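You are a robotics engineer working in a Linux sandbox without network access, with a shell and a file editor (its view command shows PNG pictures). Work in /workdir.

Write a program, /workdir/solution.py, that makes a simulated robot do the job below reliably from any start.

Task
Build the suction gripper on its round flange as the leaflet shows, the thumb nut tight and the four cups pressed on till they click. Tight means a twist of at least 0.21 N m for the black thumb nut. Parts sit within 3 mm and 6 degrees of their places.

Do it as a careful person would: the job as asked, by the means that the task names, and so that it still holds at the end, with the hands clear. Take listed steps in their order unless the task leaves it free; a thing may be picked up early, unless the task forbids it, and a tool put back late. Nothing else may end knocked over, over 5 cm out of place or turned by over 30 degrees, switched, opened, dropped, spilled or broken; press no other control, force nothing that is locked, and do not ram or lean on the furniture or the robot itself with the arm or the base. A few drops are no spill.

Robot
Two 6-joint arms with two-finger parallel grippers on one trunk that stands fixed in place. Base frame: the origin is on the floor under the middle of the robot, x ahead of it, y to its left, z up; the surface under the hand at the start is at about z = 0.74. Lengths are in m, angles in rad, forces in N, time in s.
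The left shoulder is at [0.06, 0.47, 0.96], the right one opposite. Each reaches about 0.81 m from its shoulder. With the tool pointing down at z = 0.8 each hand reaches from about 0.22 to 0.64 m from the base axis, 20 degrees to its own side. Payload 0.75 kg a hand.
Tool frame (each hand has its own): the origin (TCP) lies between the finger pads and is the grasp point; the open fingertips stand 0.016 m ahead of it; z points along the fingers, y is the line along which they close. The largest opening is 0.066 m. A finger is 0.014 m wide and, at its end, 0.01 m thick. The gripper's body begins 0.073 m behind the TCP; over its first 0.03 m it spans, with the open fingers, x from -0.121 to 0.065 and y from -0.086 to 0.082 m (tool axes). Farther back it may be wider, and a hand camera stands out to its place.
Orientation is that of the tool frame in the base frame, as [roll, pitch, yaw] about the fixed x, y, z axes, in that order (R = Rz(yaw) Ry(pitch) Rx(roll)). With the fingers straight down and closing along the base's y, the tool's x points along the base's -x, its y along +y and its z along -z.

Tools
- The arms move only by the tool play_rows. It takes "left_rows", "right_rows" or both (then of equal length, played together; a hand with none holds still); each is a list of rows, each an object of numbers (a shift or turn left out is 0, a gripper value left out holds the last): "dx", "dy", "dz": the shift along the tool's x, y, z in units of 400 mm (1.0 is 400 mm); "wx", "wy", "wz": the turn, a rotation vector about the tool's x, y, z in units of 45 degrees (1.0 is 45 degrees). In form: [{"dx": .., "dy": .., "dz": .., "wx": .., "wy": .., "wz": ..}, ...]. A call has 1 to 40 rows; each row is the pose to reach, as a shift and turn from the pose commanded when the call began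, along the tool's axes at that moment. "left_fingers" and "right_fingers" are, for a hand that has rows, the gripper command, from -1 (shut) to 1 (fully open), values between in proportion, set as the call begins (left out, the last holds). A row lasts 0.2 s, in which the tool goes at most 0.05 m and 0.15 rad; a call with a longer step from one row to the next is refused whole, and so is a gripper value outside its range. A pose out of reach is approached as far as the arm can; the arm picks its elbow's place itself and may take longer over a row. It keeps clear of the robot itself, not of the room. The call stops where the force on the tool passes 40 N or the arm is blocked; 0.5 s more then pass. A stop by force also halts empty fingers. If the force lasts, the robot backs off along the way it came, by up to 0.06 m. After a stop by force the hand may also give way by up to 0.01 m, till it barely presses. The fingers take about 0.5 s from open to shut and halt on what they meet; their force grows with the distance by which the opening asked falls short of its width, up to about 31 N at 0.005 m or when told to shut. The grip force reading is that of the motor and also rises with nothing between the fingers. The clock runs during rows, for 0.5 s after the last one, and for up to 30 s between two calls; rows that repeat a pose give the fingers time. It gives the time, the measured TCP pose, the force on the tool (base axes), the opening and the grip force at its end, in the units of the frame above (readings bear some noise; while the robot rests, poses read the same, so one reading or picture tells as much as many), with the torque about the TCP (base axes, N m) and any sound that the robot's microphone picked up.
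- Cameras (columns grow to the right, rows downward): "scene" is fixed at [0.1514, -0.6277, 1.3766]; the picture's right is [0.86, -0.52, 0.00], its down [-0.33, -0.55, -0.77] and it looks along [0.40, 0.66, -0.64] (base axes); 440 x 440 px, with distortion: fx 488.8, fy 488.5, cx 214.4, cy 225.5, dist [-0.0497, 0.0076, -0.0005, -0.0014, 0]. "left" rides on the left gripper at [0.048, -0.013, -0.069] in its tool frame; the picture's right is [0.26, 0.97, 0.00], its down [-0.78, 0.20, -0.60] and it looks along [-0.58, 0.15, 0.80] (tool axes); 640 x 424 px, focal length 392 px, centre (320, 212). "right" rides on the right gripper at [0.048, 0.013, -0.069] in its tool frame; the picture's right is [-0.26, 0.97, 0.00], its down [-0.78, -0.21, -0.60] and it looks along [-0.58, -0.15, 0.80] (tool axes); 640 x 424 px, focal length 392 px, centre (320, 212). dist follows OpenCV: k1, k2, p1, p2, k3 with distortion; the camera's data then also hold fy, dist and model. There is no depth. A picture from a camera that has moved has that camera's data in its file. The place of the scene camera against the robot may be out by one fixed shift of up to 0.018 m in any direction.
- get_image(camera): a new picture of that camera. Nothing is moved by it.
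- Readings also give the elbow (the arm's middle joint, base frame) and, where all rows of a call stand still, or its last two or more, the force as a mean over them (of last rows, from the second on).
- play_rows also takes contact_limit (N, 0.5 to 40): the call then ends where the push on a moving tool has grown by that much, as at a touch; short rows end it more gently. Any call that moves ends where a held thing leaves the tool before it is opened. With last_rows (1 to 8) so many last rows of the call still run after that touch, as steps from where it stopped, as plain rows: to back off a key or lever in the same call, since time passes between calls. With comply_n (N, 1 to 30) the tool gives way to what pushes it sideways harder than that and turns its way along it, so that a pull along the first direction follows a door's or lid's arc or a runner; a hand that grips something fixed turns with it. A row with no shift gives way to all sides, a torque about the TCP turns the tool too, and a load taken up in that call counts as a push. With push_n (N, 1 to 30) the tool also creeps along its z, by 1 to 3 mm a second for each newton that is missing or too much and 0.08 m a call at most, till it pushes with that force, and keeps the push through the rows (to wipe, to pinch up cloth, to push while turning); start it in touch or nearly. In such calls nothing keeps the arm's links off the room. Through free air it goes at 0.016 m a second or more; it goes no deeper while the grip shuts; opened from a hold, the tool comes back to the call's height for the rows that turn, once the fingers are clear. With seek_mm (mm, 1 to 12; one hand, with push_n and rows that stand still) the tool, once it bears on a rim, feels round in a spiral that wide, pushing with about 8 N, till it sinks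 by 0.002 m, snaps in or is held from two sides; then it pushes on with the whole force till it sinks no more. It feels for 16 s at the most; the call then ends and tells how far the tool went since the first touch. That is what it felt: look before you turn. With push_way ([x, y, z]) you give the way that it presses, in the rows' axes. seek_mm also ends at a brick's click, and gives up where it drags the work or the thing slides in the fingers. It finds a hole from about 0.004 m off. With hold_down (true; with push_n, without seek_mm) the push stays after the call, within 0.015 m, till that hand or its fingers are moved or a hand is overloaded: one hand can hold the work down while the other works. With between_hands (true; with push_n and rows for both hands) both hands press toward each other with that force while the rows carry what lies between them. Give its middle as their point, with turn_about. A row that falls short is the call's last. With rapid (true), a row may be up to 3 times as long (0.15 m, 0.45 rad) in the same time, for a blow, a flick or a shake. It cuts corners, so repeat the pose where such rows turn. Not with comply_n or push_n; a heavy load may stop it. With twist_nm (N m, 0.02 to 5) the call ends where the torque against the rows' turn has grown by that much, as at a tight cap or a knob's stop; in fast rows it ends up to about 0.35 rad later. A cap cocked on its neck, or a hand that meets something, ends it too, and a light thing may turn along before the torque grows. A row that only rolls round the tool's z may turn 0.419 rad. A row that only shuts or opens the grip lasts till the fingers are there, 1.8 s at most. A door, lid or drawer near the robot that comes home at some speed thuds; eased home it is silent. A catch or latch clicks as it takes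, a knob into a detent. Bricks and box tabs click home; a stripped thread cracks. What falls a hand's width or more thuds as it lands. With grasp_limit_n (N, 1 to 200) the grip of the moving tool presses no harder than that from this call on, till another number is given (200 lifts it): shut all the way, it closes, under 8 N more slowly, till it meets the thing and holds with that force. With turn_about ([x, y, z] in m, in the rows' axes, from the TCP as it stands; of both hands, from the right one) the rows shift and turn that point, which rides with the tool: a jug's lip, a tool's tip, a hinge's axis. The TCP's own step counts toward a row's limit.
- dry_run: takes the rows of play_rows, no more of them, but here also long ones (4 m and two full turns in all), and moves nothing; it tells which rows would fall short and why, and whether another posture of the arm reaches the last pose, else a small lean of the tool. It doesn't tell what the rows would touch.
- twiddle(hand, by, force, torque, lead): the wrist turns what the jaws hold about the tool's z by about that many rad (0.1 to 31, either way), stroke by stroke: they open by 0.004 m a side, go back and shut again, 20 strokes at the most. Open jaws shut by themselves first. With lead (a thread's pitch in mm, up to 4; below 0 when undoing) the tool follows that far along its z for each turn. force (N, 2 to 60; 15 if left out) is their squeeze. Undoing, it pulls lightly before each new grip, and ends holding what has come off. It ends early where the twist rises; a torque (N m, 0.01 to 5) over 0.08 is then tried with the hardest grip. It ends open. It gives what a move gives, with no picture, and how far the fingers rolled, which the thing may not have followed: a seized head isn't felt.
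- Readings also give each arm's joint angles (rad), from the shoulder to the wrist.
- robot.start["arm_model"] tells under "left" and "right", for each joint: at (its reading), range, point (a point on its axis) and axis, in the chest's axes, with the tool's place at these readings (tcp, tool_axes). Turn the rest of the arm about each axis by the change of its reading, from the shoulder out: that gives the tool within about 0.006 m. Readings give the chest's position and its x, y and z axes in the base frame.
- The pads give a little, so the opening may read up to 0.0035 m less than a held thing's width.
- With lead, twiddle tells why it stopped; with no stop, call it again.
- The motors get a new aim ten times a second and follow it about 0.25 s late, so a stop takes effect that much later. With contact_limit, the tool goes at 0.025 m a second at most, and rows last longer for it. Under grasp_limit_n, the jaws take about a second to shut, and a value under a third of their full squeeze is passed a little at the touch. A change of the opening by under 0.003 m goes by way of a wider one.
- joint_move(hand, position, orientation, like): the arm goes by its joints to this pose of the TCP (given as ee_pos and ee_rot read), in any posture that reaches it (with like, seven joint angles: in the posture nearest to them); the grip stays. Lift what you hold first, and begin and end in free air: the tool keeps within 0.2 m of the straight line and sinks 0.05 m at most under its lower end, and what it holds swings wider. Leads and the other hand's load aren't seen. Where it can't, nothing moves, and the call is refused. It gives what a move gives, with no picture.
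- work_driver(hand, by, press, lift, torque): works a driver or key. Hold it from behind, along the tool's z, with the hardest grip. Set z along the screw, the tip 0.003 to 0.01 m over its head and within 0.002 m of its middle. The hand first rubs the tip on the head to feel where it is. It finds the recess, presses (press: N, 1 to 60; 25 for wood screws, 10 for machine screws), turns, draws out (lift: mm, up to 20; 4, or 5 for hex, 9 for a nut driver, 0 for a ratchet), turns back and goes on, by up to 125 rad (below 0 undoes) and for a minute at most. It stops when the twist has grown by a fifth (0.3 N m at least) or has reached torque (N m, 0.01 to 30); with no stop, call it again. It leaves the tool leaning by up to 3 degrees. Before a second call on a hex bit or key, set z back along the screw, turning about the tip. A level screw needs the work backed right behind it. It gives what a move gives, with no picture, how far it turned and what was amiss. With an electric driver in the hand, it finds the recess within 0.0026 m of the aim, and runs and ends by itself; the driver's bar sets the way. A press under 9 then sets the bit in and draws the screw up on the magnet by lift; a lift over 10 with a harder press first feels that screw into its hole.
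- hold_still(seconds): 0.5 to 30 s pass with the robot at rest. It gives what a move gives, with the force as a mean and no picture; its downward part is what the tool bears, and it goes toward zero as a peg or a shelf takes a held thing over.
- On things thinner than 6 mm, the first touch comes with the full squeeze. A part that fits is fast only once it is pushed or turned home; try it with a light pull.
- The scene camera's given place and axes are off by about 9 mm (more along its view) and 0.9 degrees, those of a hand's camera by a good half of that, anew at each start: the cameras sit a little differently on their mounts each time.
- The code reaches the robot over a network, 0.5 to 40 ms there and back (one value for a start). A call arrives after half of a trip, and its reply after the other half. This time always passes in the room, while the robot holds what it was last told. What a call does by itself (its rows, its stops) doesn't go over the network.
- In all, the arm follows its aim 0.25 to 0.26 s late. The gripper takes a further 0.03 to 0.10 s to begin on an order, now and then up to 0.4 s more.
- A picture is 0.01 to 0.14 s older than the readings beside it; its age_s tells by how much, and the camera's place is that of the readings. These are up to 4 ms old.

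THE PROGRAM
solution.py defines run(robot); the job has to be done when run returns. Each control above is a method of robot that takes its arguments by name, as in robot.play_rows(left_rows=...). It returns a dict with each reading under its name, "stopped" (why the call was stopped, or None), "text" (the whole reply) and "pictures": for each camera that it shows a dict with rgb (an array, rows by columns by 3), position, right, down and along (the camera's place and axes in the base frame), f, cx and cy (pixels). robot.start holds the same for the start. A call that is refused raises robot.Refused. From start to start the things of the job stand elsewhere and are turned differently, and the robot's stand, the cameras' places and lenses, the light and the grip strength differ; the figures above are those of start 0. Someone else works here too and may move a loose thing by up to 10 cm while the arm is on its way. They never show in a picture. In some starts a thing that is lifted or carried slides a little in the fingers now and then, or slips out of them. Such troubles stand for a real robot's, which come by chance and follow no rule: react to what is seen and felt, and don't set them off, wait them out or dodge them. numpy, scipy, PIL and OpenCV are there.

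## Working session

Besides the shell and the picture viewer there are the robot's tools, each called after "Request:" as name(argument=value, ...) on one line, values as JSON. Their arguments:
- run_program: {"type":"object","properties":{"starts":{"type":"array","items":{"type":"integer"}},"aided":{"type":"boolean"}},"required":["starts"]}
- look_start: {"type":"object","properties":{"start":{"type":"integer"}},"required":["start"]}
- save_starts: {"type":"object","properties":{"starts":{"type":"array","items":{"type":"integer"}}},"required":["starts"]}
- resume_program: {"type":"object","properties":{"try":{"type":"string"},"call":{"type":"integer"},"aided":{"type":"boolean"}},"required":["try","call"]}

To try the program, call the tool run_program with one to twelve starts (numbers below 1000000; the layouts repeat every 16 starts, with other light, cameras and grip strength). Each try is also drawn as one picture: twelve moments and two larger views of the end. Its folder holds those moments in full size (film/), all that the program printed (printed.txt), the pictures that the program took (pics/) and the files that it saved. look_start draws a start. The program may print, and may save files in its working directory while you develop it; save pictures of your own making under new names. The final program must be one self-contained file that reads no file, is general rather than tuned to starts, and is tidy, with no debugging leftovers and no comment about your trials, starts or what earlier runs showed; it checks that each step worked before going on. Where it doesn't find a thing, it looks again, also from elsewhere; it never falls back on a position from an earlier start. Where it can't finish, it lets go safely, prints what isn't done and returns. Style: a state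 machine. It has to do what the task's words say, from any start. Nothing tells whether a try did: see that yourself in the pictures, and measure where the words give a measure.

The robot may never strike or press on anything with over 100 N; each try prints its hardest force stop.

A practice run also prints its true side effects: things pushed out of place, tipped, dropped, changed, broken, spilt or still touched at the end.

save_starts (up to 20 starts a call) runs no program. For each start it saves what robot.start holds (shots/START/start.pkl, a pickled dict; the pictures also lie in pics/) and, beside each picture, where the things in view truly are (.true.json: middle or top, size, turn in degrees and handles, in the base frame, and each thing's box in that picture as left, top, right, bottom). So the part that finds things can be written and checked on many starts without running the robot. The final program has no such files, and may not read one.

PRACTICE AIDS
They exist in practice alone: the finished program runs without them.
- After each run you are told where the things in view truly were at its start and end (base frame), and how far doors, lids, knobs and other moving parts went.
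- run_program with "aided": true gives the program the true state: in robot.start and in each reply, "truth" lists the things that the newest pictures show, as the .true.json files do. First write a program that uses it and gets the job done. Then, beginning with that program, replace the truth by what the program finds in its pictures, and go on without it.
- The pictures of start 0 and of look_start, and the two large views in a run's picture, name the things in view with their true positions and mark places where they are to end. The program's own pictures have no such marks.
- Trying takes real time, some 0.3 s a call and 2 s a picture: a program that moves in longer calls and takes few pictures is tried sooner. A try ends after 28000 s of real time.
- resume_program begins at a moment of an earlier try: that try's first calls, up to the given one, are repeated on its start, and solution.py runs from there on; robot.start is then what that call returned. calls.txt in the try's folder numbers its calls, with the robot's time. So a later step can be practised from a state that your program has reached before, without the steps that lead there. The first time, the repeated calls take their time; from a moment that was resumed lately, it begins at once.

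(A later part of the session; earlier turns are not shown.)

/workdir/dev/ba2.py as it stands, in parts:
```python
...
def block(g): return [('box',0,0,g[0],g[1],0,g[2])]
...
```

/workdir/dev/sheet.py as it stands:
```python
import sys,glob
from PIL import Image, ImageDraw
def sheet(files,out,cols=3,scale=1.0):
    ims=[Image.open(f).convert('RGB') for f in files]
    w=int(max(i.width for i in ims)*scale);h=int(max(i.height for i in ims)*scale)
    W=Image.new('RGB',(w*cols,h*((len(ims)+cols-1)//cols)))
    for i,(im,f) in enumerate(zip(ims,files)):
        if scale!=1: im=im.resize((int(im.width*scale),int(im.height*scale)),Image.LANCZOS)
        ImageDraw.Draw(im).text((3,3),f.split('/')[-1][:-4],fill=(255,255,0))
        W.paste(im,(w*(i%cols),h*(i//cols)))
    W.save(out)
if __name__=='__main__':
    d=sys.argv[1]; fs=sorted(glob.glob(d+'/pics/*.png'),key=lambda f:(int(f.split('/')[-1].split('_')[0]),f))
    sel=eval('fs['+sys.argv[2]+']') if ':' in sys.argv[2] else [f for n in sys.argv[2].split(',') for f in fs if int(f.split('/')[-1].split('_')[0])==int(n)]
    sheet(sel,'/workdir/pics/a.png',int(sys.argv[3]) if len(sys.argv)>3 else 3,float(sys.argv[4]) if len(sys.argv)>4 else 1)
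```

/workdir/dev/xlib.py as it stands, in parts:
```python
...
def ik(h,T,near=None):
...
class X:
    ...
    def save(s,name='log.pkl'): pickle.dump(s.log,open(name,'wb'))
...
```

Request:
run_program(starts=[0,4,2])

```text
start 0: the program ran to its end; ended at 50 s after 49 calls; force stops 0; side effects: none; picture: runs/005_start0/film.png
truly, at the start (base frame, m): gripper flange middle [0.464, 0.042, 0.777], turned -102.0 degrees; dowel pin middle [0.417, -0.292, 0.755], turned -21.0 degrees; dowel pin middle [0.367, 0.148, 0.755], turned -88.0 degrees; red gasket middle [0.277, -0.048, 0.742], turned 83.0 degrees; blue cup frame middle [0.497, 0.248, 0.758], turned 140.0 degrees; thick washer middle [0.314, -0.261, 0.742], turned 4.0 degrees; black thumb nut middle [0.361, 0.089, 0.747], turned 141.0 degrees; orange suction cup middle [0.292, -0.131, 0.754], turned 72.0 degrees; orange suction cup middle [0.632, -0.185, 0.754], turned 180.0 degrees; orange suction cup middle [0.314, -0.192, 0.754], turned -63.0 degrees; orange suction cup middle [0.364, -0.026, 0.754], turned -50.0 degrees; wooden rest block middle [0.325, 0.2, 0.747], turned -90.0 degrees; wooden parts board middle [0.435, -0.175, 0.749], turned -90.0 degrees; red mushroom head middle [0.345, 0.56, 0.754], turned -90.0 degrees; white fuse middle [0.47, 0.573, 0.765], turned -90.0 degrees
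truly, at the end (base frame, m): gripper flange middle [0.464, 0.042, 0.777], turned -102.0 degrees; dowel pin middle [0.417, -0.292, 0.755], turned -21.0 degrees; dowel pin middle [0.367, 0.148, 0.755], turned -88.0 degrees; red gasket middle [0.277, -0.048, 0.742], turned 83.0 degrees; blue cup frame middle [0.497, 0.248, 0.758], turned 140.0 degrees; thick washer middle [0.314, -0.261, 0.742], turned 4.0 degrees; black thumb nut middle [0.361, 0.089, 0.747], turned 141.0 degrees; orange suction cup middle [0.292, -0.131, 0.754], turned 72.0 degrees; orange suction cup middle [0.632, -0.185, 0.754], turned 180.0 degrees; orange suction cup middle [0.314, -0.192, 0.754], turned -63.0 degrees; orange suction cup middle [0.364, -0.026, 0.754], turned -50.0 degrees; wooden rest block middle [0.325, 0.2, 0.747], turned -90.0 degrees; new element middle [0.395, -0.59, 0.767], turned -90.0 degrees; wooden parts board middle [0.435, -0.175, 0.749], turned -90.0 degrees; gripper leaflet middle [0.782, 0.098, 0.873], turned -95.0 degrees
right 1 0.0662 0.1
right 0.33 0.0438 0.0
right -0.33 0.0219 0.1
right -1 0.0001 24.5
left 1 0.0663 0.0
left 0.33 0.0442 0.0
left -0.33 0.022 0.0
left -1 0.0 24.2
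arr 21.5 [1.2 2.1 1.8] [-5.  6. -5. -2.  1.  2.] [-4.0, 5.4, -1.5]
hold 23.0 [1.3 1.9 1.9] [-5.  6. -5. -2.  1.  2.] [-3.5, 4.3, 0.1]
hold 24.5 [1.4 1.7 1.9] [-3.  5. -3. -2. -1.  2.] [-2.3, 4.1, -0.5]
hold 26.1 [1.5 1.4 2. ] [-3.  5. -1. -2. -1.  2.] [-2.2, 3.4, -0.7]
hold 27.6 [1.5 1.3 2. ] [-3.  5. -1. -2. -1.  2.] [-1.4, 3.2, -1.3]
[ 0.  0. -1.] 28.5 [1.5 1.2 2. ] [-3.  6.  1. -2. -4.  2.] [-1.7, 3.5, 0.3]
[ 0.  0. -2.] 29.4 [1.5 1.5 0.6] [-3.  3.  3. -2. -7.  2.] [-0.7, 1.3, 1.9]
[ 0.  0. -3.] 30.4 [1.4 1.4 0.3] [-3.  4.  5. -2. -9.  2.] [-2.1, 3.1, 0.0]
[ 0.  0. -4.] 31.3 [1.8 0.6 0.6] [-3.  5.  7. -2. -7.  2.] [-0.8, 0.0, 1.2]
[ 0.  0. -5.] 32.2 [ 1.9  0.6 -0.8] [-3.  5.  6. -2. -5.  0.] [0.0, -0.8, 0.2]
[ 0.  0. -6.] 33.2 [ 2.   0.4 -1.7] [-3.  4.  4. -2. -6. -0.] [1.3, -1.6, 2.8]
[ 0.  0. -5.] 34.1 [ 1.6  0.3 -1.9] [-2.  3.  2. -2. -1.  0.] [-0.8, 2.2, 0.6]
[ 0.  0. -4.] 35.0 [ 1.   0.7 -1.5] [-2.  3.  2. -3. -5. -0.] [-3.2, 4.2, -0.9]
[ 0.  0. -3.] 36.0 [ 1.   0.5 -1.4] [-2.  2.  0. -3. -2.  0.] [-2.8, 4.3, 0.1]
[ 0.  0. -2.] 36.9 [ 0.9  0.5 -0.1] [-2.  1.  4. -3. -5. -0.] [-3.2, 4.1, -1.2]
[ 0.  0. -1.] 37.9 [0.9 0.3 0.7] [-2. -0.  6. -3. -6.  0.] [-3.0, 4.2, -0.2]
[0. 0. 0.] 38.8 [0.9 0.2 0.7] [-2. -1.  4. -3. -3.  0.] [-2.1, 2.6, -0.1]
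[1. 0. 0.] 39.7 [0.7 0.5 1.1] [ 0.  0.  2. -3. -5.  2.] [-2.6, 4.1, -0.2]
[2. 0. 0.] 40.7 [0.8 0.4 1.2] [ 2.  2. -1. -3. -5.  3.] [-2.9, 3.6, 0.0]
[3. 0. 0.] 41.6 [1.  0.4 1.3] [ 3.  5. -5. -3. -3.  5.] [-2.3, 2.9, -0.6]
[4. 0. 0.] 42.5 [ 3.9 -0.1  2.2] [ 2.  3.  0. -3. -3.  3.] [-3.9, 3.9, 0.1]
[5. 0. 0.] 43.5 [ 4.2 -0.4  3. ] [ 3.  3.  1. -3. -5.  5.] [-4.1, 4.5, -0.9]
[6. 0. 0.] 44.4 [5.7 0.4 2.8] [ 1.  5. -1. -3. -3.  2.] [-1.6, 3.6, 0.1]
[5. 0. 0.] 45.4 [5.8 0.4 2.8] [-1.  3.  3. -3. -5.  1.] [-3.6, 3.8, -0.9]
[4. 0. 0.] 46.3 [5.8 0.3 2.8] [-2.  1.  7. -3. -6. -1.] [-1.2, 1.4, 0.4]
[3. 0. 0.] 47.2 [5.6 0.2 2.6] [-4. -2. 11. -3. -8. -2.] [1.3, -0.4, 0.5]
[2. 0. 0.] 48.1 [5.3 0.1 2.4] [ -5.  -5.  15.  -3. -10.  -4.] [1.1, -0.5, 1.8]
[1. 0. 0.] 49.1 [ 3.7 -0.4  1.3] [ -3.  -7.  16.  -3. -11.  -3.] [1.3, -1.3, 0.8]
[0. 0. 0.] 50.0 [ 2.7  0.1 -0.2] [ -3.  -9.  14.  -3. -10.  -3.] [1.2, -1.1, 1.7]

start 4: the program ran to its end; ended at 49 s after 49 calls; force stops 0; side effects: none; picture: runs/005_start4/film.png
truly, at the start (base frame, m): gripper flange middle [0.382, -0.002, 0.777], turned -90.0 degrees; dowel pin middle [0.278, -0.249, 0.755], turned 175.0 degrees; dowel pin middle [0.46, 0.083, 0.755], turned 147.0 degrees; red gasket middle [0.596, -0.042, 0.742], turned 72.0 degrees; blue cup frame middle [0.513, 0.212, 0.758], turned 95.0 degrees; thick washer middle [0.322, -0.148, 0.742], turned 133.0 degrees; black thumb nut middle [0.34, -0.222, 0.747], turned -171.0 degrees; orange suction cup middle [0.414, 0.126, 0.754], turned -110.0 degrees; orange suction cup middle [0.594, -0.143, 0.754], turned -93.0 degrees; orange suction cup middle [0.348, 0.104, 0.754], turned 27.0 degrees; orange suction cup middle [0.62, -0.233, 0.754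], turned -93.0 degrees; wooden rest block middle [0.325, 0.2, 0.747], turned -90.0 degrees; wooden parts board middle [0.435, -0.175, 0.749], turned -90.0 degrees
truly, at the end (base frame, m): gripper flange middle [0.382, -0.002, 0.777], turned -90.0 degrees; dowel pin middle [0.46, 0.083, 0.755], turned 147.0 degrees; red gasket middle [0.596, -0.042, 0.742], turned 72.0 degrees; blue cup frame middle [0.513, 0.212, 0.758], turned 95.0 degrees; thick washer middle [0.322, -0.148, 0.742], turned 133.0 degrees; black thumb nut middle [0.34, -0.222, 0.747], turned -171.0 degrees; orange suction cup middle [0.414, 0.126, 0.754], turned -110.0 degrees; orange suction cup middle [0.594, -0.143, 0.754], turned -93.0 degrees; orange suction cup middle [0.348, 0.104, 0.754], turned 27.0 degrees; orange suction cup middle [0.62, -0.233, 0.754], turned -93.0 degrees; wooden rest block middle [0.325, 0.2, 0.747], turned -90.0 degrees; new element middle [0.395, -0.59, 0.767], turned -90.0 degrees; wooden parts board middle [0.435, -0.175, 0.749], turned -90.0 degrees; clogged element middle [0.435, -0.74, 0.799], turned -90.0 degrees; gripper leaflet middle [0.776, -0.019, 0.873], turned -97.0 degrees
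right 1 0.0659 0.0
right 0.33 0.0442 0.0
right -0.33 0.0221 0.0
right -1 0.0 23.0
left 1 0.066 0.1
left 0.33 0.044 0.0
left -0.33 0.0219 0.0
left -1 0.0002 22.4
arr 20.8 [3.3 2.1 4.6] [-9.  6.  4.  2. -3. -3.] [-4.5, 4.8, -0.9]
hold 22.3 [3.4 1.8 4.8] [-9.  6.  6.  2. -5. -3.] [-2.8, 5.1, -0.5]
hold 23.9 [3.6 1.  4.9] [-9.  6.  6.  2. -5. -3.] [-2.4, 4.4, 0.0]
hold 25.4 [3.6 0.8 5. ] [-9.  5.  7.  2. -5. -3.] [-3.5, 3.8, 0.3]
hold 26.9 [3.6 0.7 5. ] [-9.  5.  7.  2. -5. -3.] [-2.6, 4.6, -0.5]
[ 0.  0. -1.] 27.8 [3.6 0.5 5. ] [-7.  6. 11.  2. -8. -3.] [-2.7, 3.5, 0.3]
[ 0.  0. -2.] 28.7 [ 3.  -0.1  4.8] [ -7.   7.  13.   2. -11.  -3.] [-1.0, 2.1, -0.2]
[ 0.  0. -3.] 29.6 [ 2.7 -0.4  4.5] [ -5.   8.  12.   2. -11.  -3.] [0.8, -0.8, 2.1]
[ 0.  0. -4.] 30.5 [ 2.6 -0.9  4.1] [ -5.   7.  14.   2. -10.  -3.] [0.9, -0.5, 1.6]
[ 0.  0. -5.] 31.4 [ 2.5 -1.3  3.3] [ -3.   7.  16.   2. -10.  -3.] [0.7, 0.4, 1.5]
[ 0.  0. -6.] 32.4 [ 2.4 -1.4  2.4] [ -3.   6.  15.   2. -11.  -3.] [1.4, -1.8, 2.1]
[ 0.  0. -5.] 33.3 [ 2.3 -1.2  2.1] [-3.  5. 13.  2. -6. -3.] [0.8, 0.3, 1.0]
[ 0.  0. -4.] 34.2 [ 2.3 -1.4  1.8] [-3.  5. 11.  2. -3. -3.] [-0.4, -0.7, 1.9]
[ 0.  0. -3.] 35.1 [ 2.1 -1.3  1.6] [-3.  4.  7.  2. -2. -3.] [0.5, -0.6, 0.6]
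[ 0.  0. -2.] 36.0 [ 2.  -1.2  1.4] [-3.  3.  6.  2.  0. -3.] [-1.1, 0.6, -0.1]
[ 0.  0. -1.] 37.0 [ 1.9 -1.   1.3] [-3.  2.  4.  2.  3. -3.] [0.6, 0.6, -0.5]
[0. 0. 0.] 37.9 [ 1.5 -0.5  1. ] [-3.  1.  2.  2.  4. -3.] [0.1, 0.8, -0.3]
[1. 0. 0.] 38.8 [1.2 0.  1.1] [-1.  3. -2.  2.  2. -1.] [-1.3, 2.6, -0.8]
[2. 0. 0.] 39.7 [1.1 0.1 1.4] [ 1.  5. -4.  2.  0.  0.] [-3.4, 4.2, -0.9]
[3. 0. 0.] 40.6 [1.3 0.  1.6] [ 2.  8. -8.  2.  2.  2.] [-3.9, 4.4, -0.9]
[4. 0. 0.] 41.6 [2.4 0.1 2.7] [ 2. 10. -9.  2.  4.  1.] [-4.1, 5.0, -0.5]
[5. 0. 0.] 42.5 [4.1 0.2 3.2] [ 1. 10. -7.  2.  2.  1.] [-4.0, 4.0, -1.0]
[6. 0. 0.] 43.4 [ 4.5 -0.2  3.3] [ 3.  9. -6.  2.  2.  2.] [-5.0, 4.9, -0.8]
[5. 0. 0.] 44.3 [ 4.6 -0.3  3.5] [ 1.  7.  0.  2. -2.  1.] [-1.8, 1.0, -0.2]
[4. 0. 0.] 45.2 [ 4.6 -0.3  3.4] [-0.  5.  4.  2. -3. -1.] [-0.8, 0.1, 1.0]
[3. 0. 0.] 46.2 [ 4.6 -0.3  3.3] [-2.  3.  8.  2. -5. -2.] [0.4, 0.1, 1.7]
[2. 0. 0.] 47.1 [ 4.1 -0.6  2.8] [-3.  0. 10.  2. -7. -4.] [1.5, -1.0, 0.8]
[1. 0. 0.] 48.0 [3.2 0.6 1. ] [-5. -2.  7.  2. -5. -5.] [1.9, -2.7, 0.9]
[0. 0. 0.] 48.9 [2.8 0.5 0.1] [-5. -4.  9.  2. -5. -5.] [2.3, -2.4, 1.1]

start 2: the program ran to its end; ended at 50 s after 49 calls; force stops 0; side effects: none; picture: runs/005_start2/film.png
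truly, at the start (base frame, m): gripper flange middle [0.368, 0.046, 0.777], turned 32.0 degrees; dowel pin middle [0.247, 0.043, 0.755], turned -23.0 degrees; dowel pin middle [0.332, 0.138, 0.755], turned 18.0 degrees; red gasket middle [0.306, 0.281, 0.742], turned 72.0 degrees; blue cup frame middle [0.473, 0.257, 0.758], turned 18.0 degrees; thick washer middle [0.518, 0.087, 0.742], turned -165.0 degrees; black thumb nut middle [0.293, -0.271, 0.747], turned -96.0 degrees; orange suction cup middle [0.372, -0.347, 0.754], turned -77.0 degrees; orange suction cup middle [0.449, -0.332, 0.754], turned 84.0 degrees; orange suction cup middle [0.553, -0.181, 0.754], turned 131.0 degrees; orange suction cup middle [0.54, 0.03, 0.754], turned -111.0 degrees; wooden parts board middle [0.435, -0.175, 0.749], turned -90.0 degrees; wooden rest block middle [0.325, 0.2, 0.747], turned -90.0 degrees; gripper leaflet middle [0.708, -0.004, 0.873], turned -94.0 degrees
truly, at the end (base frame, m): gripper flange middle [0.368, 0.046, 0.777], turned 32.0 degrees; dowel pin middle [0.247, 0.043, 0.755], turned -23.0 degrees; dowel pin middle [0.332, 0.138, 0.755], turned 18.0 degrees; red gasket middle [0.306, 0.281, 0.742], turned 72.0 degrees; blue cup frame middle [0.473, 0.257, 0.758], turned 18.0 degrees; thick washer middle [0.518, 0.087, 0.742], turned -165.0 degrees; orange suction cup middle [0.372, -0.347, 0.754], turned -77.0 degrees; orange suction cup middle [0.449, -0.332, 0.754], turned 84.0 degrees; orange suction cup middle [0.553, -0.181, 0.754], turned 131.0 degrees; orange suction cup middle [0.54, 0.03, 0.754], turned -111.0 degrees; wooden rest block middle [0.325, 0.2, 0.747], turned -90.0 degrees; new element middle [0.395, -0.59, 0.767], turned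 -90.0 degrees; wooden parts board middle [0.435, -0.175, 0.749], turned -90.0 degrees; gripper leaflet middle [0.708, -0.004, 0.873], turned -94.0 degrees; clogged element middle [0.435, -0.74, 0.799], turned -90.0 degrees
right 1 0.066 0.0
right 0.33 0.0442 0.0
right -0.33 0.0219 0.0
right -1 0.0 25.9
left 1 0.066 0.1
left 0.33 0.0441 0.0
left -0.33 0.022 0.0
left -1 0.0 25.9
arr 21.5 [-3.3 -0.2  2.5] [  4.  13. -14.   3.   6.   7.] [-4.4, 6.2, -1.0]
hold 23.0 [-3.2 -0.5  2.6] [  4.  12. -14.   3.   6.   7.] [-3.5, 4.8, -0.9]
hold 24.6 [-3.1 -0.7  2.8] [  4.  12. -12.   3.   6.   7.] [-2.4, 3.6, -1.0]
hold 26.1 [-3.2 -0.8  2.8] [  4.  12. -10.   3.   6.   7.] [-1.9, 3.2, -0.6]
hold 27.6 [-3.2 -1.   2.8] [  4.  12. -10.   3.   6.   7.] [-1.5, 3.8, -0.5]
[ 0.  0. -1.] 28.6 [-3.2 -0.8  2.6] [ 4. 11. -6.  3.  1.  7.] [-3.8, 5.3, -0.6]
[ 0.  0. -2.] 29.5 [-2.9 -1.   1.8] [ 4. 10. -4.  3. -2.  5.] [-3.8, 4.6, -0.5]
[ 0.  0. -3.] 30.4 [-2.7 -1.   1.5] [ 4. 11. -3.  3. -4.  3.] [-2.6, 4.4, 0.3]
[ 0.  0. -4.] 31.4 [-2.5 -1.   1.3] [ 4. 10.  0.  3. -7.  3.] [-2.6, 3.5, -0.3]
[ 0.  0. -5.] 32.3 [-2.6 -1.1  0.9] [  4.   9.   2.   3. -10.   3.] [-2.3, 2.0, 0.4]
[ 0.  0. -6.] 33.2 [-1.9 -1.3  0.1] [ 4.  8.  4.  3. -9.  3.] [-1.8, 2.3, -0.1]
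[ 0.  0. -5.] 34.2 [-1.5 -1.   0. ] [ 2.  7.  2.  3. -6.  2.] [-1.7, 0.9, 1.9]
[ 0.  0. -4.] 35.1 [-0.9 -0.9 -0.3] [ 0.  7.  0.  3. -3.  2.] [-1.7, 2.9, 0.5]
[ 0.  0. -3.] 36.1 [-0.9 -0.7 -0.2] [ 0.  6.  0.  3. -2.  2.] [-3.2, 5.2, -1.2]
[ 0.  0. -2.] 37.0 [-0.9 -0.7 -0.2] [ 0.  5. -1.  2.  0.  2.] [-0.7, 1.9, -0.4]
[ 0.  0. -1.] 38.0 [-0.8 -0.7 -0.2] [ 0.  4. -3.  2.  3.  2.] [-2.0, 2.5, -0.9]
[0. 0. 0.] 38.9 [-1.  -0.4 -0.2] [ 0.  3. -5.  2.  4.  2.] [-2.1, 1.5, -0.4]
[1. 0. 0.] 39.8 [-0.9 -0.1  0.8] [ 2.  5. -5.  2.  0.  2.] [-3.6, 4.6, -1.4]
[2. 0. 0.] 40.8 [0.2 0.2 1.2] [ 2.  5. -6.  2.  0.  1.] [-3.8, 4.9, -1.5]
[3. 0. 0.] 41.7 [ 1.7 -0.7  3.5] [ 2.  8. -3.  2. -0.  2.] [-3.0, 5.5, -0.6]
[4. 0. 0.] 42.7 [3.3 0.3 3.8] [-0. 10. -5.  2.  1. -1.] [-4.5, 4.6, -1.0]
[5. 0. 0.] 43.6 [3.8 0.1 3.6] [ 1. 10. -6.  2.  0.  1.] [-3.1, 5.1, -0.8]
[6. 0. 0.] 44.5 [ 4.5 -0.3  4.3] [ 1. 11. -4.  2. -2.  0.] [-4.3, 5.3, -1.0]
[5. 0. 0.] 45.5 [ 4.7 -0.4  4.3] [-1.  7.  1.  2. -4. -1.] [-1.4, 2.2, 0.0]
[4. 0. 0.] 46.4 [ 4.7 -0.4  4.2] [-2.  5.  5.  2. -5. -3.] [-0.9, 0.5, 0.9]
[3. 0. 0.] 47.3 [ 4.1 -0.7  4. ] [-2.  3.  8.  2. -7. -4.] [0.1, -1.8, 0.7]
[2. 0. 0.] 48.3 [ 3.1 -0.3  2.6] [-1.  0.  8.  2. -7. -4.] [2.0, -2.4, 1.8]
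[1. 0. 0.] 49.2 [ 2.4 -0.9  2.1] [-1. -2. 10.  2. -7. -3.] [1.4, -1.4, 1.1]
[0. 0. 0.] 50.2 [ 1.1 -0.2  0.7] [-3. -4.  9.  2. -6. -5.] [2.9, -3.0, 1.1]
```

```bash
cd /workdir
python3 dev/sheet.py runs/005_start4 3:11 4 0.7; cp pics/a.png pics/b.png;  python3 dev/sheet.py runs/005_start0 3:11 4 0.7; python3 -c "
from PIL import Image
import numpy as np
a=np.vstack([np.array(Image.open('pics/%s.png'%n)) for n in 'ba'])
Image.fromarray((255*(a/255.)**.6).astype('uint8')).save('pics/a.png')"
```

```text
(no output)
```

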